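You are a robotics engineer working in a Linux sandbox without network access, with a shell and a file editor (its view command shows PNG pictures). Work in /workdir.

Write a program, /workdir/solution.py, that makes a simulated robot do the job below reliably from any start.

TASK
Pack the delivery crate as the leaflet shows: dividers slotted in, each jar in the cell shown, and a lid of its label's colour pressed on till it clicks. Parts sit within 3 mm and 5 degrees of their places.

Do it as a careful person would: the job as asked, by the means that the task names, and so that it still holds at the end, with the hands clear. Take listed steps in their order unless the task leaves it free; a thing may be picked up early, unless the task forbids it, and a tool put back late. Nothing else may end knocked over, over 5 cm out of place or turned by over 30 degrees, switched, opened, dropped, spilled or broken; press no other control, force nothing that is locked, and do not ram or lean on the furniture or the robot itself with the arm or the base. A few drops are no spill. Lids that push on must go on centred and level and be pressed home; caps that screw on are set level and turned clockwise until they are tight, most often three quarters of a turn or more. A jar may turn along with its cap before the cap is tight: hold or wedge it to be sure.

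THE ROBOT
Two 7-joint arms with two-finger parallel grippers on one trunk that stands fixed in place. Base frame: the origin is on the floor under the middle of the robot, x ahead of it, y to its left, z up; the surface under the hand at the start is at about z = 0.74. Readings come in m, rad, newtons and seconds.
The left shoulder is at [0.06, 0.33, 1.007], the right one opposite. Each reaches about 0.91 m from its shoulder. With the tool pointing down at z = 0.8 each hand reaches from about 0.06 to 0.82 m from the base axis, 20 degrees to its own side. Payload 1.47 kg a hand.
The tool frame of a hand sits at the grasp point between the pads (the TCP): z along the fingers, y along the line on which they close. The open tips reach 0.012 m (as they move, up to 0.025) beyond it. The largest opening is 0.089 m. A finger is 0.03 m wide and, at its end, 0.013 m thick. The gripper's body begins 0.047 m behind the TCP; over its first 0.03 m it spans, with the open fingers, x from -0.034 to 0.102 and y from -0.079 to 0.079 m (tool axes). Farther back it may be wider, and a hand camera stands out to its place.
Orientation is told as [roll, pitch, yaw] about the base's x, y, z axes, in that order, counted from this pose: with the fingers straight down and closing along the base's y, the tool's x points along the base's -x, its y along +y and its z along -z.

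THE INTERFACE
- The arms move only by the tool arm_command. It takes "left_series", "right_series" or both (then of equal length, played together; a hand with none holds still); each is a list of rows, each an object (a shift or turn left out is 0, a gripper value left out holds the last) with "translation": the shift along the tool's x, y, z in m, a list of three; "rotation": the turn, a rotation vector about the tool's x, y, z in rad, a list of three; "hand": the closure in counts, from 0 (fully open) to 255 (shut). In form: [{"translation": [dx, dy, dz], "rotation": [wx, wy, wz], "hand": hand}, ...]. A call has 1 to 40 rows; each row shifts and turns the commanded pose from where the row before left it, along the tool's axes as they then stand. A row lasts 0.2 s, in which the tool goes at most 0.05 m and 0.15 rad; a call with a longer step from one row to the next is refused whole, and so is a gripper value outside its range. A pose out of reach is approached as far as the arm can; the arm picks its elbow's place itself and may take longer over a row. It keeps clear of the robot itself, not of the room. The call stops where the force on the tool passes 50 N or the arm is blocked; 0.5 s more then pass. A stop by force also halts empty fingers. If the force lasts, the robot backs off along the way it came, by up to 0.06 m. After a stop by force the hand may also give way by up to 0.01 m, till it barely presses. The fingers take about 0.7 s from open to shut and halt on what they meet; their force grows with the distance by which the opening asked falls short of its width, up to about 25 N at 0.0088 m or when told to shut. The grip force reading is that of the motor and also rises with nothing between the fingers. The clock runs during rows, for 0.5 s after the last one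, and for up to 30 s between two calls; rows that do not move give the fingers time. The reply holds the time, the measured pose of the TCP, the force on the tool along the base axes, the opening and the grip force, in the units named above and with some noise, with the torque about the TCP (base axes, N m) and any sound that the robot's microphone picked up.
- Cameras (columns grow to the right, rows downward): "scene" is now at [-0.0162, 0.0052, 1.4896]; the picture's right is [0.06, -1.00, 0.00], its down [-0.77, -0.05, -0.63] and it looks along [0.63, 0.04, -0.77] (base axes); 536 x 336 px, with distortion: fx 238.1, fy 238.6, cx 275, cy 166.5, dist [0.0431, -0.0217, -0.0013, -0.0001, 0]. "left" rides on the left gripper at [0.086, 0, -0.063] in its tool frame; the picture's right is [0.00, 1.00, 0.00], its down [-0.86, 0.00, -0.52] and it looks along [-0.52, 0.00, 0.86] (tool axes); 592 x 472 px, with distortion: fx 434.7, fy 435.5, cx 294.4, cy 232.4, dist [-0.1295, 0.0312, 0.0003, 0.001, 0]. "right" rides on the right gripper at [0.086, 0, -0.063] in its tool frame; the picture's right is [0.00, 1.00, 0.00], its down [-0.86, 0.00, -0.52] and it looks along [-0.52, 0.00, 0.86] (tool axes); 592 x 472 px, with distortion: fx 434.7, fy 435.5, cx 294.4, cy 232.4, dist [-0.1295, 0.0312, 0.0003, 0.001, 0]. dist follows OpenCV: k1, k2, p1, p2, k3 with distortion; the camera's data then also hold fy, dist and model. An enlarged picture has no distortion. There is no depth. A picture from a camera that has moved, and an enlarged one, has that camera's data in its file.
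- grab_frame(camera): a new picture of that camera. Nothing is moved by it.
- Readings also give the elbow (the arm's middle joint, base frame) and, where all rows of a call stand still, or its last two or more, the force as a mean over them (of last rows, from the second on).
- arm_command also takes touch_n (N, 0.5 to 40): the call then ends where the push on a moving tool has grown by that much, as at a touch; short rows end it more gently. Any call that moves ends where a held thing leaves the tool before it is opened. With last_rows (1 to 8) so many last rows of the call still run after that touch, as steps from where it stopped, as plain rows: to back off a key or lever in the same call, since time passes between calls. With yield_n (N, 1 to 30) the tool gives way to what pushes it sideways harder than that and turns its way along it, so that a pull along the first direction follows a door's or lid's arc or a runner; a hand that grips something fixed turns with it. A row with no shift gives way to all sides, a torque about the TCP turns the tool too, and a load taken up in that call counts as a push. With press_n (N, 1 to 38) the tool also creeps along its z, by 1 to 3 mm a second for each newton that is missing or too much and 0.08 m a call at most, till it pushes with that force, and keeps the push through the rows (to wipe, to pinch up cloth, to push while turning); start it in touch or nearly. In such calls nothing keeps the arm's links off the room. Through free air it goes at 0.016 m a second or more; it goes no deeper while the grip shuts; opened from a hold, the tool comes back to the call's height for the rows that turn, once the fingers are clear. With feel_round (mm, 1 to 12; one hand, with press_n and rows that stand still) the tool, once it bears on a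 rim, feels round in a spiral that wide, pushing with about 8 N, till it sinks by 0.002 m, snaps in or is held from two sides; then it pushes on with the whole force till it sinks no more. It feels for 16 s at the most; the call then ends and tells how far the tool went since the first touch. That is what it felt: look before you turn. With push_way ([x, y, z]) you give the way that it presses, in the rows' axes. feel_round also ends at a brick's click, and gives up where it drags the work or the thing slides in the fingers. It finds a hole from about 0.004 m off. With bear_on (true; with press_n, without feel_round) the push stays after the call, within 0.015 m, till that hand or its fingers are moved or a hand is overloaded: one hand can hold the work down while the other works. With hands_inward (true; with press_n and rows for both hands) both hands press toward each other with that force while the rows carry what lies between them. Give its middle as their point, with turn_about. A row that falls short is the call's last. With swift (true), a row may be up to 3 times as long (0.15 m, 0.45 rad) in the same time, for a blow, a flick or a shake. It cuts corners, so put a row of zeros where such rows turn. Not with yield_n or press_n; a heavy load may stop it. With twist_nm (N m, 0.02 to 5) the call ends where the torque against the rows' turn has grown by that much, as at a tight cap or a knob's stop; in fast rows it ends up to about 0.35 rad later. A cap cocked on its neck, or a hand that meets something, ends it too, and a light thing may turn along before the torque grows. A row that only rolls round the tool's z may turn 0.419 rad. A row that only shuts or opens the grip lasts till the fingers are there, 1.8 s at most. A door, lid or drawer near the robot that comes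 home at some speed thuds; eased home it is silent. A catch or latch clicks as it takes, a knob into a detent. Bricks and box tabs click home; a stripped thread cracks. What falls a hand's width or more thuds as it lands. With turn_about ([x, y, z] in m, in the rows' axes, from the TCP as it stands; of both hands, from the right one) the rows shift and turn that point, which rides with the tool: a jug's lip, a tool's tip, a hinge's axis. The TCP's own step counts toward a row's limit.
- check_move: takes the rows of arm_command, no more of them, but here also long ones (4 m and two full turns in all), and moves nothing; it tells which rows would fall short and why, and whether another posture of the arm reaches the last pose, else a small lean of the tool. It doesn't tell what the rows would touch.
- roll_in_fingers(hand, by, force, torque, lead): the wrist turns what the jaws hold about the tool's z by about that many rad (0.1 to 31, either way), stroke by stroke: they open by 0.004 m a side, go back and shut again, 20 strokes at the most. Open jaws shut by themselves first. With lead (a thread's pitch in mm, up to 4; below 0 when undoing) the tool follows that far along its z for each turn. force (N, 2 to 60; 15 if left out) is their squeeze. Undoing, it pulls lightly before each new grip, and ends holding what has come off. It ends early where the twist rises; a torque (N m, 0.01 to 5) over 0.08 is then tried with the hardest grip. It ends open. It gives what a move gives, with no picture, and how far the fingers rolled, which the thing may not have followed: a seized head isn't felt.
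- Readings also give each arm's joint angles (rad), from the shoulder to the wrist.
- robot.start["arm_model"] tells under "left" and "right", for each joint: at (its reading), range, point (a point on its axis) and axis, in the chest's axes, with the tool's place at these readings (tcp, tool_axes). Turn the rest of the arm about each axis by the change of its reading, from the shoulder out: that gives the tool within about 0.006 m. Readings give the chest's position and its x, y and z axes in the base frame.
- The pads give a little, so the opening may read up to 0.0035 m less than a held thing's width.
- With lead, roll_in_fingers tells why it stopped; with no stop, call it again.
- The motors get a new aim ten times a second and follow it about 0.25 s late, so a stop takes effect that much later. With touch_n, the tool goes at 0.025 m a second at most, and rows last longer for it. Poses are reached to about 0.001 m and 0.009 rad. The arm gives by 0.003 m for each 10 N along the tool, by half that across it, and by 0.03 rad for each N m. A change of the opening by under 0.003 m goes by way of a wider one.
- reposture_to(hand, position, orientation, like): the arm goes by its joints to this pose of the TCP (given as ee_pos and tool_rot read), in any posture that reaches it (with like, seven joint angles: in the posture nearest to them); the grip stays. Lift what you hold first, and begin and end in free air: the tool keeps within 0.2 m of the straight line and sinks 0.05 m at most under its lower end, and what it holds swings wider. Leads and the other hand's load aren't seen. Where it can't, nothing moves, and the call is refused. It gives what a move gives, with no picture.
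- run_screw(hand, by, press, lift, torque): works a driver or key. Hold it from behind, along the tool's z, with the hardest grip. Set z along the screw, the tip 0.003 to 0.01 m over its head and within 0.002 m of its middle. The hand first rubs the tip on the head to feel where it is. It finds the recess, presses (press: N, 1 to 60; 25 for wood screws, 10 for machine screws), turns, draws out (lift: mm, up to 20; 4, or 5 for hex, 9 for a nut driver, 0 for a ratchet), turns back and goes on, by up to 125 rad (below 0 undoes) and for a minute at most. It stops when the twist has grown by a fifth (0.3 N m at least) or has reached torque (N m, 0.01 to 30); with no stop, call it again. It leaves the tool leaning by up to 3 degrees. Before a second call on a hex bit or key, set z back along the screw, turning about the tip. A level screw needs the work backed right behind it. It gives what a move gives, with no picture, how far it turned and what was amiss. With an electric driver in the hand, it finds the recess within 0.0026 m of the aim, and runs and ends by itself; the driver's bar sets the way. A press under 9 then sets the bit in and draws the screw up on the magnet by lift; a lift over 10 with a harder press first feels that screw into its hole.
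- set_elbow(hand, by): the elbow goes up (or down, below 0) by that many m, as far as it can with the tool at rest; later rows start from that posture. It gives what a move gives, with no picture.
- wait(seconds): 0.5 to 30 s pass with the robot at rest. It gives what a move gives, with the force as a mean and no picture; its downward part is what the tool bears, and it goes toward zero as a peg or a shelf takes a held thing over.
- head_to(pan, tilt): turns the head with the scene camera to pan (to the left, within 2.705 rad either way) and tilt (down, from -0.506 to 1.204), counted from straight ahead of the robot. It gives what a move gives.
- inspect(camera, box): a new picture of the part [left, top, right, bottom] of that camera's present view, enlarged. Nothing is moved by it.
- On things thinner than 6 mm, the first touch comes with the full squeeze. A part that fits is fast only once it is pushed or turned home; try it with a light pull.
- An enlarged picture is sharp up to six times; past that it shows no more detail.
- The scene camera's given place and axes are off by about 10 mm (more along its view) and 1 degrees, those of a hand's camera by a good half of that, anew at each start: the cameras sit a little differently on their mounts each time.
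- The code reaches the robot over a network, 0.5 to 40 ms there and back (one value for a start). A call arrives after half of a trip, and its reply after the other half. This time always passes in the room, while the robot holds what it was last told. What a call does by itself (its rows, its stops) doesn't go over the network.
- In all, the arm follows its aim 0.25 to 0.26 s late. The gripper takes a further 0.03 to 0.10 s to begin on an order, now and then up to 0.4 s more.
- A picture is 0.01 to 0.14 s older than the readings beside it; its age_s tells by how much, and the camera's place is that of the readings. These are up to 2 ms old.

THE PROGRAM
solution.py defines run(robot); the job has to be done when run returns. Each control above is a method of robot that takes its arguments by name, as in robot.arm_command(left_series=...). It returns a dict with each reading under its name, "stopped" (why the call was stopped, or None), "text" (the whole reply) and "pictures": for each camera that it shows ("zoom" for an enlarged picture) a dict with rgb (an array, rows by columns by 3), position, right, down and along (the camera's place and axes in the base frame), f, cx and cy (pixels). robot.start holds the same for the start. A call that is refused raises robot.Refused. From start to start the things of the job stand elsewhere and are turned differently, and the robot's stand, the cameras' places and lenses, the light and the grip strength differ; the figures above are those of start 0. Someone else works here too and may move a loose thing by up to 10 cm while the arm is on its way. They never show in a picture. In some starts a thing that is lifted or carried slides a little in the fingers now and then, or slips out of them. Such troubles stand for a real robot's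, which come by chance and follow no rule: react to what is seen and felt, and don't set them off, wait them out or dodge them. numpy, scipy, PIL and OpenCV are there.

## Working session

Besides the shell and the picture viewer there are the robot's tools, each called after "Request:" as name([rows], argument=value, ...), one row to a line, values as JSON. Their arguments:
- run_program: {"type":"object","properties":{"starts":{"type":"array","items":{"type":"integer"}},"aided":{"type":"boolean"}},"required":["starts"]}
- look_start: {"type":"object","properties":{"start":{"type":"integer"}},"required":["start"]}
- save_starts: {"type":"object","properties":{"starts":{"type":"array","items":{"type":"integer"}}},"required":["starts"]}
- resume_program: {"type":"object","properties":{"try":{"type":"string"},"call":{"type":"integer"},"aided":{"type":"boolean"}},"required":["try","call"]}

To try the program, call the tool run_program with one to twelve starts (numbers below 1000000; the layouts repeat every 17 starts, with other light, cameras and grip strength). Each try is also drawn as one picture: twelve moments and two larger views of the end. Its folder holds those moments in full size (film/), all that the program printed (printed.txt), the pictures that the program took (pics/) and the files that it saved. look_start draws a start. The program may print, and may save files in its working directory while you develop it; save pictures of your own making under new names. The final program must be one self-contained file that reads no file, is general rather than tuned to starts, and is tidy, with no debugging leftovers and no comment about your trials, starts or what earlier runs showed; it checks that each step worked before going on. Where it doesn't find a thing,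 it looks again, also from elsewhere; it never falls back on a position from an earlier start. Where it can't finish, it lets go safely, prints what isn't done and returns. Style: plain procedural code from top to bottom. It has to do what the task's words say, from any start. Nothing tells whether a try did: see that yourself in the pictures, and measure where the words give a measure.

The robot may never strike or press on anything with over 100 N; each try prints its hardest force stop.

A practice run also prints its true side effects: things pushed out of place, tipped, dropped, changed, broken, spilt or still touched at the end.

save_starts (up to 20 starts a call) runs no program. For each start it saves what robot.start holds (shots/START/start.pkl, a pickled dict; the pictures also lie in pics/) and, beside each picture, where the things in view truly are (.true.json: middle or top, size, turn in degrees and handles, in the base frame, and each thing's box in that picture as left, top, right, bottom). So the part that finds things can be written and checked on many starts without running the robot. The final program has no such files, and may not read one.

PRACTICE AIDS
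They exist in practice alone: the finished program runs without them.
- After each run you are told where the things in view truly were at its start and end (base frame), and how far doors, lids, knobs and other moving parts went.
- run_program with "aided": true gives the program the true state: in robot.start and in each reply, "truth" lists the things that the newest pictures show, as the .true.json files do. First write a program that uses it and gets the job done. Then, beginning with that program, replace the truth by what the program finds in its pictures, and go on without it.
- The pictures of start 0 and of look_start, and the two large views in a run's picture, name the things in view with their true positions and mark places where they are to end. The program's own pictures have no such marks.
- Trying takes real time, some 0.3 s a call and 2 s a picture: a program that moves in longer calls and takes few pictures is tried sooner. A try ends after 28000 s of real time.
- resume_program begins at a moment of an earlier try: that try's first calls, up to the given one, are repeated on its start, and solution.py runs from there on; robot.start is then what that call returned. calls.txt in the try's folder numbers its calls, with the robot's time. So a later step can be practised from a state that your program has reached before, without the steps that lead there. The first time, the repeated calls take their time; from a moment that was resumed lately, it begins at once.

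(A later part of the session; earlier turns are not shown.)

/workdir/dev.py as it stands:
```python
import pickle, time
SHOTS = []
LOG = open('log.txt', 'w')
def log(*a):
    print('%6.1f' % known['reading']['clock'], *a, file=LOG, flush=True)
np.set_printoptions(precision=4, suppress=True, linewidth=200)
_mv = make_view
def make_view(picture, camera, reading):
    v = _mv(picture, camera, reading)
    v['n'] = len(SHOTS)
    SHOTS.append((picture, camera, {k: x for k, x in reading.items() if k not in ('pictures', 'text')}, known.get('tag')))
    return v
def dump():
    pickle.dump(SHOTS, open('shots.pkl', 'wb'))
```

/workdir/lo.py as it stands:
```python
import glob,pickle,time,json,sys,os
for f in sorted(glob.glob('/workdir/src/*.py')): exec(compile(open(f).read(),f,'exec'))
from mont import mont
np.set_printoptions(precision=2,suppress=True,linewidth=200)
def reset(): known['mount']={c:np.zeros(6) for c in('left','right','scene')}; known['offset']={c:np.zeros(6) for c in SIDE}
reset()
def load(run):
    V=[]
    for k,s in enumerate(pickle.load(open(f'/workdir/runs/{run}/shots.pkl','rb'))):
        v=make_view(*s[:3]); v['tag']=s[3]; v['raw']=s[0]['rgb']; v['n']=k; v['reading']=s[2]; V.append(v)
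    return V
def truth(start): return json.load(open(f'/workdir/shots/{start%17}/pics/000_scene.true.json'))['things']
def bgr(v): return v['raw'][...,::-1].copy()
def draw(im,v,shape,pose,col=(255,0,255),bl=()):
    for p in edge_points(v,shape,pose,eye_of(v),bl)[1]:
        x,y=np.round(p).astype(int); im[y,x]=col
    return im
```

```bash
cd /workdir && ls && wc -l src/*.py dev.py main.py lo.py && cat src/10_base.py src/20_pictures.py src/30_fit.py
```

```text
dev.py
lib0.py
lo.py
main.py
mont.py
off.py
pics
runs
shots
solution.py
src
start0
t1.py
t2.py
t3.py
t4.py
t5.py
t6.py
t7.py
t8.py
t9.py
tmp
  102 src/10_base.py
  125 src/20_pictures.py
  119 src/30_fit.py
  104 src/35_shapes.py
  170 src/40_find.py
   61 src/50_motion.py
   14 dev.py
   36 main.py
   17 lo.py
  748 total
"""Pack the delivery crate as its leaflet shows: dividers, then row by row the jars and their lids."""
import itertools

import cv2
import numpy as np
from scipy import ndimage, optimize
from scipy.spatial.transform import Rotation

# Sizes in metres. Every part has its origin in the middle of its foot, x along its length and z up.
TABLE = 0.74
TRAY_FLOOR = 0.004
CRATE_L, CRATE_W, CRATE_H, CRATE_FLOOR = 0.292, 0.152, 0.038, 0.008
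WALL, LINER, LINER_H, SLOT, PITCH = 0.005, 0.004, 0.036, 0.0076, 0.070
LONG, SHORT, THICK, HIGH, NOTCH = 0.280, 0.140, 0.006, 0.042, 0.0215
RACK_FLOOR, RACK_PITCH = 0.006, 0.036
JAR_R, JAR_H, BAND_LOW, BAND_HIGH = 0.026, 0.078, 0.0305, 0.0605
LID_R, LID_H = 0.0275, 0.014

CAMERA_AT, CAMERA_TIP = np.array([0.0862, 0.0, -0.063]), 0.5431

COLOURS = ("red", "yellow", "green", "blue")
SIDE = {"left": 1.0, "right": -1.0}
OTHER = {"left": "right", "right": "left"}
DOWN = np.diag([-1.0, 1.0, -1.0])
UP = np.array([0.0, 0.0, 1.0])
DEG = np.pi / 180

# What the program knows: the last readings, the cameras' mounting errors and the things' poses.
known = {}


class Trouble(Exception):
    """A step did not work out."""


# ---------------------------------------------------------------- poses

def rot(vector):
    return cv2.Rodrigues(np.asarray(vector, float))[0]


def rotvec(matrix):
    return Rotation.from_matrix(matrix).as_rotvec()


def frame(place=(0, 0, 0), axes=np.eye(3)):
    pose = np.eye(4)
    pose[:3, :3], pose[:3, 3] = axes, place
    return pose


def flat(x, y, z, yaw=0.0):
    return frame((x, y, z), rot(UP * yaw))


def nudge(six):
    return frame(six[:3], rot(six[3:6]))


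def shifted(pose, by):
    return frame(by) @ pose


def apply(pose, points):
    return np.asarray(points, float) @ pose[:3, :3].T + pose[:3, 3]


def inverse(pose):
    return frame(-pose[:3, :3].T @ pose[:3, 3], pose[:3, :3].T)


def yaw_of(pose):
    return np.arctan2(pose[1, 0], pose[0, 0])


def tilt_of(pose):
    return np.arccos(np.clip(pose[2, 2], -1, 1))


def wrap(angle, period=2 * np.pi):
    return (angle + period / 2) % period - period / 2


def heading(angle):
    return np.array([np.cos(angle), np.sin(angle), 0.0])


def unit(vectors):
    return vectors / np.maximum(np.linalg.norm(vectors, axis=-1, keepdims=True), 1e-12)


def apart(a, b):
    """The level distance between two poses."""
    return np.linalg.norm(a[:2, 3] - b[:2, 3])


def box(pose, low, high):
    """A box between two corners given in a pose's axes, as its middle's pose and half sizes."""
    low, high = np.array(low, float), np.array(high, float)
    return pose @ frame((low + high) / 2), np.abs(high - low) / 2


# ---------------------------------------------------------------- pictures

def make_view(picture, camera, reading):
    """A picture with its camera's data and the hands' poses at that moment."""
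    u, _, vt = np.linalg.svd(np.array([picture["right"], picture["down"], picture["along"]]).T)
    view = {"camera": camera, "pose": frame(picture["position"], u @ vt),
            "rgb": cv2.GaussianBlur((picture["rgb"].astype(np.float32) / 255) ** 2, (0, 0), 0.7),
            "focal": np.array([picture["f"], picture.get("fy", picture["f"])]),
            "centre": np.array([picture["cx"], picture["cy"]]),
            "dist": np.array(picture.get("dist", np.zeros(5)), float),
            "tools": {hand: tool_in(reading, hand) for hand in SIDE},
            "widths": {hand: reading[hand + "_width"] for hand in SIDE}}
    if camera in SIDE:
        # A hand camera's data are finer than the tool's readings, and tell those readings' offset.
        tool = view["pose"] @ inverse(frame(CAMERA_AT, rot((0, -CAMERA_TIP, 0)) @ rot(UP * np.pi / 2)))
        read = view["tools"][camera]
        known["offset"][camera] += 0.3 * np.r_[tool[:3, 3] - read[:3, 3], rotvec(tool[:3, :3] @ read[:3, :3].T)]
        view["tools"][camera] = tool
    return view


def tool_in(reading, hand):
    offset = known["offset"][hand]
    axes = rot(offset[3:]) @ Rotation.from_euler("xyz", reading[hand + "_tool_rot"]).as_matrix() @ DOWN
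    return frame(reading[hand + "_ee_pos"] + offset[:3], axes)


def eye_of(view, mount=None):
    """The camera's pose, with its mounting error taken out."""
    return view["pose"] @ nudge(known["mount"][view["camera"]] if mount is None else mount)


def project(view, points, eye=None):
    q = apply(inverse(eye_of(view) if eye is None else eye), points)
    depth = np.maximum(q[..., 2], 1e-4)
    x, y = q[..., 0] / depth, q[..., 1] / depth
    k1, k2, p1, p2, _ = view["dist"]
    r = np.minimum(x * x + y * y, 2.0)
    gain = 1 + k1 * r + k2 * r * r
    bent = np.stack([x * gain + 2 * p1 * x * y + p2 * (r + 2 * x * x),
                     y * gain + 2 * p2 * x * y + p1 * (r + 2 * y * y)], -1)
    return bent * view["focal"] + view["centre"]


def on_level(view, pixels, z):
    """Where the pixels' rays meet the level z."""
    lens = np.array([[view["focal"][0], 0, view["centre"][0]], [0, view["focal"][1], view["centre"][1]], [0, 0, 1]])
    plain = cv2.undistortPoints(np.asarray(pixels, float).reshape(-1, 1, 2), lens, view["dist"]).reshape(-1, 2)
    eye = eye_of(view)
    rays = np.c_[plain, np.ones(len(plain))] @ eye[:3, :3].T
    return eye[:3, 3] + rays * ((z - eye[2, 3]) / np.minimum(rays[:, 2], -1e-3))[:, None]


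def in_picture(view, pixels, margin=3):
    rows, columns = view["rgb"].shape[:2]
    return ((pixels > margin) & (pixels < np.array([columns, rows]) - 1 - margin)).all(-1)


def sample(image, pixels):
    """The image's values at pixels given as an array of any shape."""
    spots = [pixels[..., 1], pixels[..., 0]]
    if image.ndim == 2:
        return ndimage.map_coordinates(image, spots, order=1, mode="nearest")
    return np.stack([sample(image[..., k], pixels) for k in range(image.shape[2])], -1)


def hidden(points, eye, boxes):
    """Which points lie behind one of the boxes, seen from the eye's place."""
    behind = np.zeros(len(points), bool)
    for pose, half in boxes:
        start = apply(inverse(pose), points)
        way = apply(inverse(pose), eye) - start
        way[np.abs(way) < 1e-9] = 1e-9
        a, b = (-half - start) / way, (half - start) / way
        behind |= np.maximum(np.minimum(a, b).max(1), 0) < np.minimum(np.maximum(a, b).min(1), 1)
    return behind


def finger_reach(width):
    """How far the finger tips stand beyond the TCP at an opening."""
    return np.interp(width, [0, 0.025, 0.05, 0.07, 0.089], [0.025, 0.025, 0.0225, 0.0185, 0.012])


def hand_boxes(tool, width, grow=0.0):
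    """Fingers, knuckles, body, camera and wrist of a hand."""
    tip, g = finger_reach(width), np.full(3, grow)
    parts = [((-0.038, -0.079, -0.15), (0.038, 0.079, -0.047)), ((0.03, -0.045, -0.11), (0.105, 0.045, -0.047)),
             ((-0.055, -0.055, -0.29), (0.055, 0.055, -0.15))]
    for s in (-1, 1):
        inner = width / 2
        parts.append(((-0.015, s * inner, tip - 0.04), (0.015, s * (inner + 0.013), tip)))
        parts.append(((-0.018, s * inner, -0.06), (0.018, s * (inner + 0.034), tip - 0.04)))
    return [box(tool, np.minimum(a, b) - g, np.maximum(a, b) + g) for a, b in parts]


def hands_in(view):
    """The boxes of the hands that may cover something in a view."""
    boxes = []
    for hand in SIDE:
        parts = hand_boxes(view["tools"][hand], view["widths"][hand], 0.0015)
        boxes += parts[3:] if hand == view["camera"] else parts
    return boxes


def channel(view, name):
    """An image in which the named kind of thing stands out. Its brightness is linear where edges must be exact."""
    if name not in view:
        light = view["rgb"].sum(-1) + 0.01
        r, g, b = np.moveaxis(np.sqrt(view["rgb"]), -1, 0)
        if name == "light":
            image = cv2.GaussianBlur(light, (0, 0), 3)
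        elif name == "wood":
            image = 0.5 * light
        elif name == "any":
            image = view["rgb"] * np.array([0.8, 1.0, 1.4], np.float32)
        elif name == "board":
            image = np.clip(np.minimum(r - g - 1.1 * (g - b), 3.5 * (g - b) - (r - g)) / (r + g + b + 0.08) * 14, 0, 1)
        else:
            excess = {"red": r - g - 2.2 * np.abs(g - b), "yellow": g - 1.8 * b - 2 * np.maximum(g - r, r - 1.55 * g).clip(0),
                      "green": g - np.maximum(r, b), "blue": b - np.maximum(r, g)}[name]
            image = np.tanh(np.maximum(excess / (r + g + b + 0.1) - 0.015, 0) * 7)
        view[name] = image
    return view[name]


# ---------------------------------------------------------------- fitting shapes to the edges in pictures
# A shape gives, for an eye's place in its own axes, the edge points that it shows, their
# tangents and the way into the face that they bound.

def line(a, b, inward, step=0.004, trim=0.001):
    a, b = np.array(a, float), np.array(b, float)
    length = np.linalg.norm(b - a)
    count = max(1, int(length / step))
    along = trim + (np.arange(count) + 0.5) / count * (length - 2 * trim)
    return np.c_[a + np.outer(along, unit(b - a)), np.tile(unit(b - a), (count, 1)), np.tile(inward, (count, 1))]


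def edge_points(view, shape, pose, eye, blockers):
    """The shape's edge points that the view shows, with their pixels and inward normals."""
    edges = shape(apply(inverse(pose), eye[:3, 3]))
    points = apply(pose, edges[:, :3])
    pixels = project(view, points, eye)
    keep = in_picture(view, pixels)
    keep[keep] = ~hidden(points[keep], eye[:3, 3], hands_in(view) + list(blockers))
    edges, pixels = edges[keep], pixels[keep]
    along = project(view, apply(pose, edges[:, :3] + 1e-4 * edges[:, 3:6]), eye) - pixels
    inward = project(view, apply(pose, edges[:, :3] + 1e-4 * edges[:, 6:9]), eye) - pixels
    normals = unit(along)[:, ::-1] * [1, -1]
    normals *= np.where((normals * inward).sum(1) < 0, -1, 1)[:, None]
    return edges[:, :3], pixels, normals


def rise(image, pixels, normals, gap):
    """How much the image rises along the normals; of an image with several layers, how much it changes."""
    change = sample(image, pixels + gap * normals) - sample(image, pixels - gap * normals)
    return change if image.ndim == 2 else np.linalg.norm(change, axis=-1)


def full_rise(view, name, pixels):
    """The rise that makes a clear edge at these pixels."""
    return 0.15 * sample(channel(view, "light"), pixels) if name in ("wood", "any") else np.full(pixels.shape[:-1], 0.2)


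def nearest_edges(view, name, pixels, normals, reach):
    """For each point, the offset along its normal to the best edge within reach, and how clear that edge is."""
    offsets = np.arange(-reach - 1, reach + 1.01, 0.5)
    spots = pixels[:, None] + offsets[:, None] * normals[:, None]
    across = normals[:, None, ::-1] * [1, -1]
    profile = sum(rise(channel(view, name), spots + k * across, normals[:, None], 0.7) for k in (-1, 0, 1)) / 3
    peak = (profile[:, 1:-1] >= profile[:, :-2]) & (profile[:, 1:-1] > profile[:, 2:])
    merit = np.where(peak, profile[:, 1:-1], 0) * np.exp(-0.5 * (offsets[1:-1] / (0.7 * reach)) ** 2)
    best, rows = merit.argmax(1) + 1, np.arange(len(pixels))
    a, b, c = profile[rows, best - 1], profile[rows, best], profile[rows, best + 1]
    fine = np.clip(0.5 * (a - c) / np.minimum(a - 2 * b + c, -1e-9), -0.5, 0.5)
    clear = np.clip(3 * b / full_rise(view, name, pixels) - 0.2, 0, 1)
    return offsets[best] + 0.5 * fine, np.where(merit.max(1) > 0, clear, 0)


def fit(sights, spread, reaches=(4, 2, 1.5), start=None):
    """Finds the numbers that lay shapes on the pictures' edges.

    A sight is (view, channel name, shape, place, blockers); place(numbers) gives the shape's and
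    the camera's pose. spread tells how far from zero each number may be expected. Returns the
    numbers and, for each sight, the share of its points that lie on an edge.
    """
    spread = np.array(spread, float)
    x = np.zeros(len(spread)) if start is None else np.array(start, float)
    for reach in reaches:
        found = []
        for view, name, shape, place, blockers in sights:
            points, pixels, normals = edge_points(view, shape, *place(x), blockers)
            offsets, clear = nearest_edges(view, name, pixels, normals, reach)
            found.append((points, pixels + offsets[:, None] * normals, normals, clear))

        def misses(numbers):
            parts = []
            for (view, _, _, place, _), (points, goals, normals, _) in zip(sights, found):
                pose, eye = place(numbers)
                parts.append(((project(view, apply(pose, points), eye) - goals) * normals).sum(1))
            return np.concatenate(parts)

        strength = np.concatenate([entry[3] for entry in found])
        miss = misses(x)
        change = np.array([(misses(x + step) - miss) / 1e-3 for step in np.diag(spread * 1e-3)]).T
        move = np.zeros(len(x))
        for scale in np.geomspace(reach, max(0.4, reach / 4), 6):
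            weight = strength / (1 + ((miss + change @ move) / scale) ** 2) / 2
            move = np.linalg.solve(change.T @ (change * weight[:, None]) + np.eye(len(x)),
                                   -change.T @ (weight * miss) - x / spread)
        x = x + move * spread
    good = (np.abs(misses(x)) < 1.0) & (strength > 0.1)
    ends = np.cumsum([len(entry[0]) for entry in found])[:-1]
    return x, [part.sum() / max(len(part), 12) for part in np.split(good, ends)]


def best_match(view, name, shape, pose, candidates, blockers=(), gap=1.5):
    """Of poses near a given one, the one whose edges stand out most in the view, and its score."""
    eye = eye_of(view)
    points, _, normals = edge_points(view, shape, pose, eye, blockers)
    if len(points) < 12:
        return pose, 0.0
    every = len(points) // 120 + 1
    points, normals, candidates = points[::every], normals[::every], np.array(candidates)
    pixels = project(view, np.einsum("kij,nj->kni", candidates[:, :3, :3], points) + candidates[:, None, :3, 3], eye)
    clear = np.tanh(rise(channel(view, name), pixels, normals, gap) / full_rise(view, name, pixels) / 1.5)
    scores = (clear * in_picture(view, pixels)).mean(1)
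    return candidates[scores.argmax()], scores.max()


def around(pose, far, step, turns=(0,)):
    """Poses on a level grid around a pose."""
    grid = np.arange(-far, far + step / 2, step)
    turned = [pose @ flat(0, 0, 0, turn) for turn in turns]
    return [shifted(one, (x, y, 0)) for one in turned for x in grid for y in grid]


def refit(views, name, shape, pose, spread, blockers=(), reaches=(4, 2, 1.5)):
    """A standing thing's pose, fitted in its own axes to the views, and each view's share of edge points."""
    eyes = [eye_of(view) for view in views]
    x, shares = fit([(view, name, shape, lambda x, eye=eye: (pose @ nudge(x), eye), blockers)
                     for view, eye in zip(views, eyes)], spread, reaches)
    return pose @ nudge(x), shares
```

```bash
cd /workdir && cat src/35_shapes.py src/40_find.py src/50_motion.py
```

```text
# ---------------------------------------------------------------- the parts' shapes

def crate_boxes(pose, shrink=0.0):
    """The four walls with their liners."""
    a, b, boxes = CRATE_L / 2 - shrink, CRATE_W / 2 - shrink, []
    deep, top = WALL + LINER - 2 * shrink, (LINER_H - shrink if shrink else CRATE_H)
    for s in (-1, 1):
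        boxes += [box(pose, (-a, s * b, 0), (a, s * (b - deep), top)), box(pose, (s * a, -b, 0), (s * (a - deep), b, top))]
    return boxes


def crate_shape(eye):
    """The rim's outer edge, the liners' inner edge and the sides of the slots."""
    bevel = 0.00025
    a, b, rim = CRATE_L / 2 - bevel, CRATE_W / 2 - bevel, CRATE_H - bevel
    c, d = CRATE_L / 2 - WALL - LINER + bevel, CRATE_W / 2 - WALL - LINER + bevel
    top, gap, low = LINER_H - bevel, SLOT / 2 + bevel, CRATE_FLOOR + 0.006
    edges = []
    for s in (-1, 1):
        edges += [line((-a, s * b, rim), (a, s * b, rim), (0, -s, 0)), line((s * a, -b, rim), (s * a, b, rim), (-s, 0, 0), 0.003)]
        edges += [line((k * PITCH + gap, s * d, top), ((k + 1) * PITCH - gap, s * d, top), (0, s, 0)) for k in range(-2, 2)]
        for t in (-1, 1):
            edges.append(line((s * c, t * gap, top), (s * c, t * d, top), (s, 0, 0), 0.003))
            if s * eye[0] < c - 0.03:
                edges.append(line((s * c, t * gap, low), (s * c, t * gap, top), (0, t, 0), 0.003))
            if s * eye[1] < d - 0.03:
                edges += [line((k * PITCH + t * gap, s * d, low), (k * PITCH + t * gap, s * d, top), (t, 0, 0), 0.003)
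                          for k in (-1, 0, 1)]
    edges = np.vstack(edges)
    return edges[~hidden(edges[:, :3], eye, crate_boxes(np.eye(4), 0.0006))]


def divider_pieces(length):
    """A divider as rectangles (x from, x to, z from, z to): the long one is notched from above, a short one from below."""
    notches, (low, high) = ((-PITCH, 0, PITCH), (0, HIGH - NOTCH)) if length == LONG else ((0,), (NOTCH, HIGH))
    cuts = [-length / 2] + [x + s * SLOT / 2 for x in notches for s in (-1, 1)] + [length / 2]
    return [(a, b, low, high) if k % 2 else (a, b, 0, HIGH) for k, (a, b) in enumerate(zip(cuts, cuts[1:]))]


def divider_boxes(length, pose, shrink=0.0):
    return [box(pose, (a + shrink, -THICK / 2 + shrink, low + shrink), (b - shrink, THICK / 2 - shrink, high - shrink))
            for a, b, low, high in divider_pieces(length)]


def divider_shape(length):
    pieces, bevel = divider_pieces(length), 0.0001
    side, edges = THICK / 2 - bevel, []
    for k, (a, b, low, high) in enumerate(pieces):
        for s in (-1, 1):
            edges += [line((a, s * side, z), (b, s * side, z), (0, -s, way), 0.003)
                      for z, way in ((low + bevel, 1), (high - bevel, -1))]
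        if k % 2 == 0:
            for x, way, near in ((a + bevel, 1, k - 1), (b - bevel, -1, k + 1)):
                bottom, top = (0, HIGH) if near in (-1, len(pieces)) else (HIGH - NOTCH, HIGH) if length == LONG else (0, NOTCH)
                edges += [line((x, s * side, bottom), (x, s * side, top), (way, -s, 0), 0.002) for s in (-1, 1)]
                edges += [line((x, -side, z), (x, side, z), (way, 0, up), 0.0011)
                          for z, up in ((bevel, 1), (HIGH - bevel, -1)) if bottom <= z <= top]
    edges, solid = np.vstack(edges), divider_boxes(length, np.eye(4), 0.0003)
    return lambda eye: edges[~hidden(edges[:, :3], eye, solid)]


DIVIDER_SHAPE = {LONG: divider_shape(LONG), SHORT: divider_shape(SHORT)}


def arc(radius, z, start, stop, inward_r, inward_z, count):
    angles = np.linspace(start, stop, count)
    out = np.stack([np.cos(angles), np.sin(angles), 0 * angles], 1)
    return np.c_[radius * out + z * UP, np.cross(UP, out), inward_r * out + inward_z * UP]


def flanks(radius, low, high, facing, half):
    return [line(radius * heading(facing + s * half) + low * UP, radius * heading(facing + s * half) + high * UP,
                 -heading(facing + s * half), 0.002) for s in (-1, 1)]


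def lid_shape(eye):
    """The outline of a lid, from whichever side."""
    facing, half = np.arctan2(eye[1], eye[0]), np.arccos(min(1, LID_R / max(np.hypot(eye[0], eye[1]), 1e-6)))
    bevel, way = 0.0004, 1 if eye[2] > LID_H / 2 else -1
    near, far = (LID_H / 2 + s * way * (LID_H / 2 - bevel) for s in (1, -1))
    edges = [arc(LID_R - bevel, near, facing + half, facing + 2 * np.pi - half, -1, -way, int(70 - 22 * half))]
    if half > 0.3:
        edges += [arc(LID_R - bevel, far, facing - half, facing + half, -1, way, int(22 * half))]
    return np.vstack(edges + (flanks(LID_R, 0.001, LID_H - 0.001, facing, half) if half > 1.0 else []))


def band_shape(eye):
    """The outline of a jar's label."""
    facing, half = np.arctan2(eye[1], eye[0]), np.arccos(min(0.9, JAR_R / max(np.hypot(eye[0], eye[1]), 1e-6)))
    return np.vstack([arc(JAR_R, z, facing - 0.9 * half, facing + 0.9 * half, 0, way, 26)
                      for z, way in ((BAND_LOW, 1), (BAND_HIGH, -1))] + flanks(JAR_R, BAND_LOW, BAND_HIGH, facing, half))


ROUND = {"jar": {"shape": band_shape, "radius": JAR_R, "high": JAR_H, "seen": (BAND_LOW + BAND_HIGH) / 2},
         "lid": {"shape": lid_shape, "radius": LID_R, "high": LID_H, "seen": LID_H / 2}}


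def round_boxes(kind, pose, shrink=0.0):
    """A jar or lid as boxes that together come close to its round outline."""
    radius, high = ROUND[kind]["radius"] - shrink, ROUND[kind]["high"]
    return [box(pose @ flat(0, 0, 0, k * np.pi / 4), (-radius, -0.414 * radius, 0), (radius, 0.414 * radius, high))
            for k in range(4)]


# ---------------------------------------------------------------- finding things

def find_crate(view):
    """The crate's pose up to half a turn, from its bright rim, and the share of its edges that fit."""
    cell, xs, ys = 0.002, np.arange(0.2, 0.95, 0.002), np.arange(-0.5, 0.5, 0.002)
    pixels = project(view, np.stack(np.meshgrid(xs, ys, [TABLE + CRATE_H]), -1)[:, :, 0])
    warm = sample(view["rgb"][..., 0] - view["rgb"][..., 2], pixels).clip(0)
    ridge = np.tanh(4 * (warm / (cv2.GaussianBlur(warm, (0, 0), 4) + 0.3 * warm.mean()) - 0.8)) * in_picture(view, pixels)
    ridge -= cv2.GaussianBlur(ridge, (0, 0), 5)
    u, v = np.meshgrid(*[np.arange(-85, 86) * cell] * 2)
    best = (-np.inf, None)
    for yaw in np.arange(-180, 0, 2) * DEG:
        depth = np.minimum(CRATE_L / 2 - np.abs(u * np.cos(yaw) + v * np.sin(yaw)),
                           CRATE_W / 2 - np.abs(v * np.cos(yaw) - u * np.sin(yaw)))
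        score = cv2.filter2D(ridge, -1, ((depth > 0) & (depth < 0.007)).astype(np.float32), borderType=cv2.BORDER_CONSTANT)
        row, column = np.unravel_index(score.argmax(), score.shape)
        if score.max() > best[0]:
            best = (score.max(), flat(xs[column], ys[row], TABLE, yaw))
    pose, _ = best_match(view, "wood", crate_shape, best[1], around(best[1], 0.006, 0.0015, np.arange(-2, 2.1, 1) * DEG))
    pose, shares = refit([view], "wood", crate_shape, pose, [0.01, 0.01, 0.01, 0.02, 0.02, 0.03])
    return flat(pose[0, 3], pose[1, 3], TABLE, yaw_of(pose)), shares[0]


def match_crate(view, crate, far):
    """The crate's pose as one uncalibrated view shows it, and the share of its edges that fit."""
    rough, _ = best_match(view, "wood", crate_shape, crate, around(crate, far, 0.003, np.arange(-3, 3.1, 1.5) * DEG), gap=2.5)
    sight, tries = unit(view["pose"][:3, 3] - rough[:3, 3]), []
    for nearer in (-0.012, -0.006, 0, 0.006, 0.012):
        pose = shifted(rough, nearer * sight)
        pose, _ = best_match(view, "wood", crate_shape, pose, around(pose, 0.006, 0.001, (-0.7 * DEG, 0, 0.7 * DEG)), gap=1.2)
        pose, shares = refit([view], "wood", crate_shape, pose, [0.005, 0.005, 0.005, 0.012, 0.012, 0.02], reaches=(4, 3, 2, 1.5))
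        tries.append((pose, shares[0]))
    return max(tries, key=lambda one: one[1])


def calibrate(views, crate):
    """Fits the crate's pose and the cameras' mounting errors together; returns the pose and each view's share."""
    cameras = sorted({view["camera"] for view in views})
    spread = [0.02, 0.02, 0.0005, 0.05]
    for camera in cameras:
        spread += [0.008] * 3 + [0.012] * 3 if camera == "scene" else [0.005] * 3 + [0.008] * 3

    def placed(view):
        at = 4 + 6 * cameras.index(view["camera"])
        return lambda x: (shifted(crate, x[:3]) @ flat(0, 0, 0, x[3]), eye_of(view, x[at:at + 6]))

    # Each view is first matched by itself; the common start is what agrees best with them all.
    marks = np.array([(x * CRATE_L / 2, y * CRATE_W / 2, CRATE_H) for x in (-1, 0, 1) for y in (-1, 1)])
    goals = []
    for view in views:
        pose, share = match_crate(view, crate, 0.036)
        if share > 0.75:
            goals.append((view, project(view, apply(pose, marks))))

    def misses(x):
        parts = [(project(view, apply(placed(view)(x)[0], marks), placed(view)(x)[1]) - goal).ravel() for view, goal in goals]
        return np.concatenate(parts + [0.5 * x / spread])

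    start = optimize.least_squares(misses, np.zeros(len(spread)), x_scale=spread, loss="soft_l1").x
    x, shares = fit([(view, "wood", crate_shape, placed(view), ()) for view in views], spread, (3, 2, 1.5), start)
    for k, camera in enumerate(cameras):
        known["mount"][camera] = x[4 + 6 * k:10 + 6 * k]
    return placed(views[0])(x)[0], shares


def dots_on_front(views, crate):
    """How red the two dots are on the crate's side at -y, in the view that shows them best."""
    spots = apply(crate, [(s * 0.086 + x, -CRATE_W / 2, 0.019) for s in (-1, 1) for x in (-0.004, 0, 0.004)])
    best = 0.0
    for view in views:
        pixels, eye = project(view, spots), eye_of(view)[:3, 3]
        seen = in_picture(view, pixels) & ~hidden(spots, eye, hands_in(view))
        if seen.any() and unit(eye - crate[:3, 3] + CRATE_W / 2 * crate[:3, 1]) @ crate[:3, 1] < -0.1:
            best = max(best, sample(channel(view, "red"), pixels[seen]).mean())
    return best


def rack_places(rack):
    """The dividers' lengths and poses in the rack, from the long one's pose."""
    return [(SHORT if k else LONG, rack @ frame((0, k * RACK_PITCH, 0))) for k in range(4)]


def rack_shape(eye):
    places, edges = rack_places(np.eye(4)), []
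    for length, pose in places:
        part = DIVIDER_SHAPE[length](eye - pose[:3, 3])
        part[:, :3] += pose[:3, 3]
        others = [one for size, at in places if at is not pose for one in divider_boxes(size, at)]
        edges.append(part[(part[:, 2] > 0.016) & ~hidden(part[:, :3], eye, others)])
    return np.vstack(edges)


def find_rack(view):
    """The long divider's pose in the full rack and the share of the dividers' edges that fit."""
    cell, xs, ys = 0.003, np.arange(0.3, 1.0, 0.003), np.arange(-0.5, 0.5, 0.003)
    pixels = project(view, np.stack(np.meshgrid(xs, ys, [TABLE + RACK_FLOOR + HIGH - 0.01]), -1)[:, :, 0])
    board = sample(channel(view, "board"), pixels) * in_picture(view, pixels)
    u, v = np.meshgrid(*[np.arange(-55, 56) * cell] * 2)
    best = (-np.inf, None)
    for yaw in np.arange(-135, -44, 3) * DEG:
        x, y = np.abs(u * np.cos(yaw) + v * np.sin(yaw)), v * np.cos(yaw) - u * np.sin(yaw)
        depth = np.maximum(np.minimum(LONG / 2 - x, np.minimum(y + 0.02, 0.012 - y)),
                           np.minimum(SHORT / 2 - x, np.minimum(y, 3 * RACK_PITCH + 0.012 - y)))
        score = cv2.filter2D(board, -1, (depth > 0) - 0.7 * ((depth <= 0) & (depth > -0.012)), borderType=cv2.BORDER_CONSTANT)
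        row, column = np.unravel_index(score.argmax(), score.shape)
        if score.max() > best[0]:
            best = (score.max(), flat(xs[column], ys[row], TABLE + RACK_FLOOR, yaw))
    pose, _ = best_match(view, "any", rack_shape, best[1], around(best[1], 0.012, 0.0015, np.arange(-3, 3.1, 1) * DEG), gap=1.0)
    pose, shares = refit([view], "any", rack_shape, pose, [0.005, 0.005, 0.001, 0.003, 0.003, 0.02], reaches=(2, 1.5, 1.5))
    return pose, shares[0]


def match_round(view, kind, colour, pose, far, blockers=()):
    """A standing jar or lid within so far of a pose: its pose and how well its outline stands out."""
    shape = ROUND[kind]["shape"]
    pixel = np.linalg.norm(pose[:3, 3] - view["pose"][:3, 3]) / view["focal"][0]
    pose, _ = best_match(view, colour, shape, pose, around(pose, far, 0.003), blockers, max(2, 0.002 / pixel))
    pose, _ = refit([view], colour, shape, pose, [0.005, 0.005, 0.002, 1e-4, 1e-4, 1e-4], blockers,
                    (max(4, 0.003 / pixel), 3, 2))
    return best_match(view, colour, shape, pose, [pose], blockers, 2.0)


def find_round(view, kind, colour, blockers=()):
    """The standing jars or lids of a colour that a view shows, as (score, pose), the clearest first."""
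    scale = view["focal"][0] / np.linalg.norm(on_level(view, [np.array(view["rgb"].shape[1::-1]) / 2], TABLE)[0] - view["pose"][:3, 3])
    smooth = cv2.GaussianBlur(channel(view, colour), (0, 0), 0.009 * scale)
    rows, columns = np.nonzero((smooth == ndimage.maximum_filter(smooth, int(0.03 * scale))) & (smooth > 0.08))
    found = []
    for k in np.argsort(-smooth[rows, columns])[:14]:
        place = on_level(view, [(columns[k], rows[k])], TABLE + ROUND[kind]["seen"])[0]
        if kind == "jar":
            place += 0.7 * JAR_R * unit((place - view["pose"][:3, 3]) * [1, 1, 0])
        if 0.25 < place[0] < 1.1 and abs(place[1]) < 0.85:
            pose, score = match_round(view, kind, colour, flat(place[0], place[1], TABLE + TRAY_FLOOR / 2), 0.021, blockers)
            found.append((score, pose))
    return distinct(found)


def distinct(found):
    """Of finds that overlap, only the clearest."""
    kept = []
    for entry in sorted(found, key=lambda entry: -entry[0]):
        if all(apart(entry[1], other[1]) > 0.04 for other in kept):
            kept.append(entry)
    return kept


def find_plan(view):
    """The colours of the leaflet's eight discs, back row first and from the left, with their pixels; or None."""
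    discs = []
    for colour in COLOURS:
        mask = cv2.morphologyEx((channel(view, colour) > 0.35).astype(np.uint8), cv2.MORPH_OPEN, np.ones((3, 3)))
        _, _, stats, middles = cv2.connectedComponentsWithStats(mask)
        discs += [(area, colour, middle) for (_, _, wide, high, area), middle in zip(stats[1:], middles[1:])
                  if area > 30 and 0.6 < area / (wide * high) < 0.92 and 0.6 < wide / high < 1.7]
    discs = sorted(discs, key=lambda disc: -disc[0])[:24]
    middles, areas = np.array([disc[2] for disc in discs]), np.array([disc[0] for disc in discs])
    lattice = np.array([(column, row) for row in range(2) for column in range(4)], float)
    for a, b, c in itertools.permutations(range(len(discs)), 3):
        along, down = (middles[b] - middles[a]) / 3, middles[c] - middles[a]
        pitch = np.linalg.norm(along)
        if along[0] < 0.8 * pitch or down[1] < 0.5 * pitch or np.linalg.norm(down) > 1.3 * pitch:
            continue
        gaps = np.linalg.norm((middles[a] + lattice @ [along, down])[:, None] - middles, axis=2)
        chosen = gaps.argmin(1)
        if gaps.min(1).max() < 0.2 * pitch and areas[chosen].min() > max(0.6 * areas[chosen].max(), 0.25 * pitch ** 2):
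            return [discs[k][1] for k in chosen], middles[chosen]
    return None


# ---------------------------------------------------------------- moving

def tool_of(hand):
    return tool_in(known["reading"], hand)


def tool_at(place, yaw, lean=0.0):
    """A tool pose. Its camera lies opposite to the yaw's heading; a lean tips the fingers towards the camera."""
    return frame(place, rot(UP * yaw) @ DOWN @ rot((0, lean, 0)))


def tip_and_yaw(hand, tool):
    """A tool's turn, split into the tipping of its axis and the yaw that the wrist has wound up."""
    axis = np.cross(-UP, tool[:3, 2])
    tip = unit(axis) * np.arctan2(np.linalg.norm(axis), -tool[2, 2])
    middle = SIDE[hand] * 160 * DEG
    return tip, middle + wrap(yaw_of(rot(-tip) @ tool[:3, :3] @ DOWN) - middle)


def rows_along(hand, poses, step=0.04):
    """The rows that lead from pose to pose in straight lines."""
    rows = []
    for a, b in zip(poses, poses[1:]):
        (tip_a, yaw_a), (tip_b, yaw_b) = tip_and_yaw(hand, a), tip_and_yaw(hand, b)
        turn = np.hypot(np.linalg.norm(tip_b - tip_a), yaw_b - yaw_a)
        count = int(max(np.linalg.norm(b[:3, 3] - a[:3, 3]) / step, turn / 0.135)) + 1
        last = a
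        for share in np.arange(1, count + 1) / count:
            now = frame(a[:3, 3] + share * (b[:3, 3] - a[:3, 3]),
                        rot(tip_a + share * (tip_b - tip_a)) @ rot(UP * (yaw_a + share * (yaw_b - yaw_a))) @ DOWN)
            change = inverse(last) @ now
            rows.append({"translation": change[:3, 3].tolist(), "rotation": rotvec(change[:3, :3]).tolist()})
            last = now
    return rows


def play(robot, hand, rows, **options):
    """Plays rows and returns why they stopped, or None."""
    for first in range(0, len(rows), 40):
        known["reading"] = robot.arm_command(**{hand + "_series": rows[first:first + 40]}, **options)
        if known["reading"]["stopped"]:
            return known["reading"]["stopped"]
    return None


def rest(count):
    return [{} for _ in range(count)]


def move(robot, hand, *poses, step=0.04, **options):
    return play(robot, hand, rows_along(hand, (tool_of(hand),) + poses, step) + rest(2), **options)


def look(robot, camera, window=None):
    if window is None:
        picture = robot.grab_frame(camera=camera)["pictures"][camera]
    else:
        picture = robot.inspect(camera=camera, box=[int(side) for side in window])["pictures"]["zoom"]
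    return make_view(picture, camera, known["reading"])
```

```bash
cd /workdir && cat dev.py main.py lo.py mont.py t6.py
```

```text
import pickle, time
SHOTS = []
LOG = open('log.txt', 'w')
def log(*a):
    print('%6.1f' % known['reading']['clock'], *a, file=LOG, flush=True)
np.set_printoptions(precision=4, suppress=True, linewidth=200)
_mv = make_view
def make_view(picture, camera, reading):
    v = _mv(picture, camera, reading)
    v['n'] = len(SHOTS)
    SHOTS.append((picture, camera, {k: x for k, x in reading.items() if k not in ('pictures', 'text')}, known.get('tag')))
    return v
def dump():
    pickle.dump(SHOTS, open('shots.pkl', 'wb'))
def run(robot):
    known['reading']=robot.start; known['mount']={c:np.zeros(6) for c in ('left','right','scene')}
    T={t['name']:t for t in robot.start['truth']}
    for c in ('left','right','scene'): make_view(robot.start['pictures'][c],c,robot.start)
    for h in SIDE:
        log(move(robot,h,tool_at((0.30,SIDE[h]*0.52,1.05),SIDE[h]*90*DEG)),known['reading'][h+'_joint angles'])
    v=look(robot,'scene')
    def zoom(lo,hi):
        px=project(v,np.array(list(itertools.product(*zip(lo,hi)))))
        return look(robot,'scene',np.r_[np.maximum(px.min(0),0),np.minimum(px.max(0),[536,336])])
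    known['tag']='zl'; zoom((0.38,0.0,0.74),(0.95,0.65,0.80))
    known['tag']='zc'; zoom((0.35,-0.26,0.74),(0.80,0.26,0.78))
    known['tag']='zr'; zoom((0.38,-0.65,0.74),(0.95,0.0,0.76))
    known['tag']='zf'; zoom((0.82,-0.28,0.74),(0.98,0.28,0.98))
    c=np.array(T['delivery crate']['centre']); c[2]=0
    for h in SIDE:
        for yaw,lean,d in((90,0,0.33),(180,0,0.27),(270,0,0.33),(200,30,0.26)):
            t=tool_at((0,0,0),SIDE[h]*yaw*DEG,lean*DEG)
            aim=np.array([0.086,0,-0.063])+d*np.array([-np.sin(24*DEG),0,np.cos(24*DEG)])
            t=shifted(t,c+UP*0.778-apply(t,aim))
            log(h,yaw,move(robot,h,t),t[:3,3],known['reading'][h+'_ee_pos'],known['reading'][h+'_joint angles'])
            known['tag']='cal'; look(robot,h)
        known['tag']='side'
        for x,y,yaw in((0.6,0.33,180),(0.56,0.30,90)):
            log(move(robot,h,tool_at((x,SIDE[h]*y,1.0),SIDE[h]*yaw*DEG)),known['reading'][h+'_joint angles']); look(robot,h)
        if h=='left' and abs(c[1]+0.06)<0.001 and abs(c[0]-0.499)<0.001:
            for ax in(0,1):
                for sg in(1,-1):
                    for k in range(12):
                        tr=[0,0,0];tr[ax]=sg*0.00025
                        play(robot,h,[{'translation':tr},{}]); log(ax,sg,known['reading'][h+'_ee_pos'],known['reading'][h+'_tool_rot'])
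            for sg in(1,-1):
                for k in range(10):
                    play(robot,h,[{'rotation':[0,0,sg*0.002]},{}]); log('rz',sg,known['reading'][h+'_ee_pos'],known['reading'][h+'_tool_rot'])
        move(robot,h,tool_at((0.30,SIDE[h]*0.52,1.05),SIDE[h]*90*DEG))
    dump()
import glob,pickle,time,json,sys,os
for f in sorted(glob.glob('/workdir/src/*.py')): exec(compile(open(f).read(),f,'exec'))
from mont import mont
np.set_printoptions(precision=2,suppress=True,linewidth=200)
def reset(): known['mount']={c:np.zeros(6) for c in('left','right','scene')}; known['offset']={c:np.zeros(6) for c in SIDE}
reset()
def load(run):
    V=[]
    for k,s in enumerate(pickle.load(open(f'/workdir/runs/{run}/shots.pkl','rb'))):
        v=make_view(*s[:3]); v['tag']=s[3]; v['raw']=s[0]['rgb']; v['n']=k; v['reading']=s[2]; V.append(v)
    return V
def truth(start): return json.load(open(f'/workdir/shots/{start%17}/pics/000_scene.true.json'))['things']
def bgr(v): return v['raw'][...,::-1].copy()
def draw(im,v,shape,pose,col=(255,0,255),bl=()):
    for p in edge_points(v,shape,pose,eye_of(v),bl)[1]:
        x,y=np.round(p).astype(int); im[y,x]=col
    return im
import cv2,sys,numpy as np
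def mont(files,cols,out,scale=1.0,labels=None):
    ims=[cv2.imread(f) if isinstance(f,str) else f for f in files]
    ims=[cv2.resize(i,None,fx=scale,fy=scale,interpolation=cv2.INTER_CUBIC if scale>1 else cv2.INTER_AREA) for i in ims]
    h=max(i.shape[0] for i in ims); w=max(i.shape[1] for i in ims)
    rows=(len(ims)+cols-1)//cols
    M=np.zeros((rows*h,cols*w,3),np.uint8)
    for k,i in enumerate(ims):
        i=i.copy()
        if labels: cv2.putText(i,str(labels[k]),(4,16),0,0.55,(0,255,255),2)
        M[k//cols*h:k//cols*h+i.shape[0],k%cols*w:k%cols*w+i.shape[1]]=i
    cv2.imwrite(out,M)
if __name__=='__main__':
    mont(sys.argv[4:],int(sys.argv[2]),sys.argv[1],float(sys.argv[3]),[f.split('/')[-1][:-4] for f in sys.argv[4:]])
from lo import *
ims=[]
for run in sys.argv[1:]:
    st=int(run.split('start')[1]); T=truth(st); reset(); V=load(run); tag=lambda t:[v for v in V if v['tag']==t]
    t=time.time(); crate,q=find_crate(tag('zc')[0]); print(run,'crate',(crate[:2,3]-T[0]['centre'][:2])*1e3,yaw_of(crate)/DEG,T[0]['yaw'],q,time.time()-t)
    t=time.time(); crate,q=calibrate(tag('cal')+tag('zc'),crate); print('  cal',(crate[:3,3]-T[0]['centre'][:2]+[0]).ravel()*1e3 if 0 else (crate[:3,3]-(T[0]['centre'][:2]+[0.74]))*1e3,round(yaw_of(crate)/DEG,2),np.array(q),round(time.time()-t,1),*[known['mount'][c]*1e3 for c in known['mount']])
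    print('  dots',dots_on_front(tag('cal')+tag('zc'),crate),dots_on_front(tag('cal')+tag('zc'),crate@flat(0,0,0,np.pi)))
    t=time.time(); rack,q=find_rack(tag('zc')[0]); print('  rack',(rack[:2,3]-T[1]['centre'][:2])*1e3,round(yaw_of(rack)/DEG,1),T[1]['yaw'],q,round(time.time()-t,1))
    p=find_plan(tag('zf')[0]); print('  plan',p and p[0])
    for kind,tg in(('jar','zl'),('lid','zr')):
        v=tag(tg)[0]; im=bgr(v); t=time.time()
        for c in COLOURS:
            F=find_round(v,kind,c); tr=[x['centre'][:2] for x in T if x['name'].startswith(c) and ('lid' in x['name'])==(kind=='lid')]
            print('  ',kind,c,[(round(float(s),2),round(float(min([np.linalg.norm(p[:2,3]-x) for x in tr]+[1])*1e3))) for s,p in F[:4]])
            for s,p in F[:2]: draw(im,v,ROUND[kind]['shape'],p)
        ims.append(im)
    print('  t',time.time()-t)
mont(ims,4,'tmp/a.png',0.9)
```

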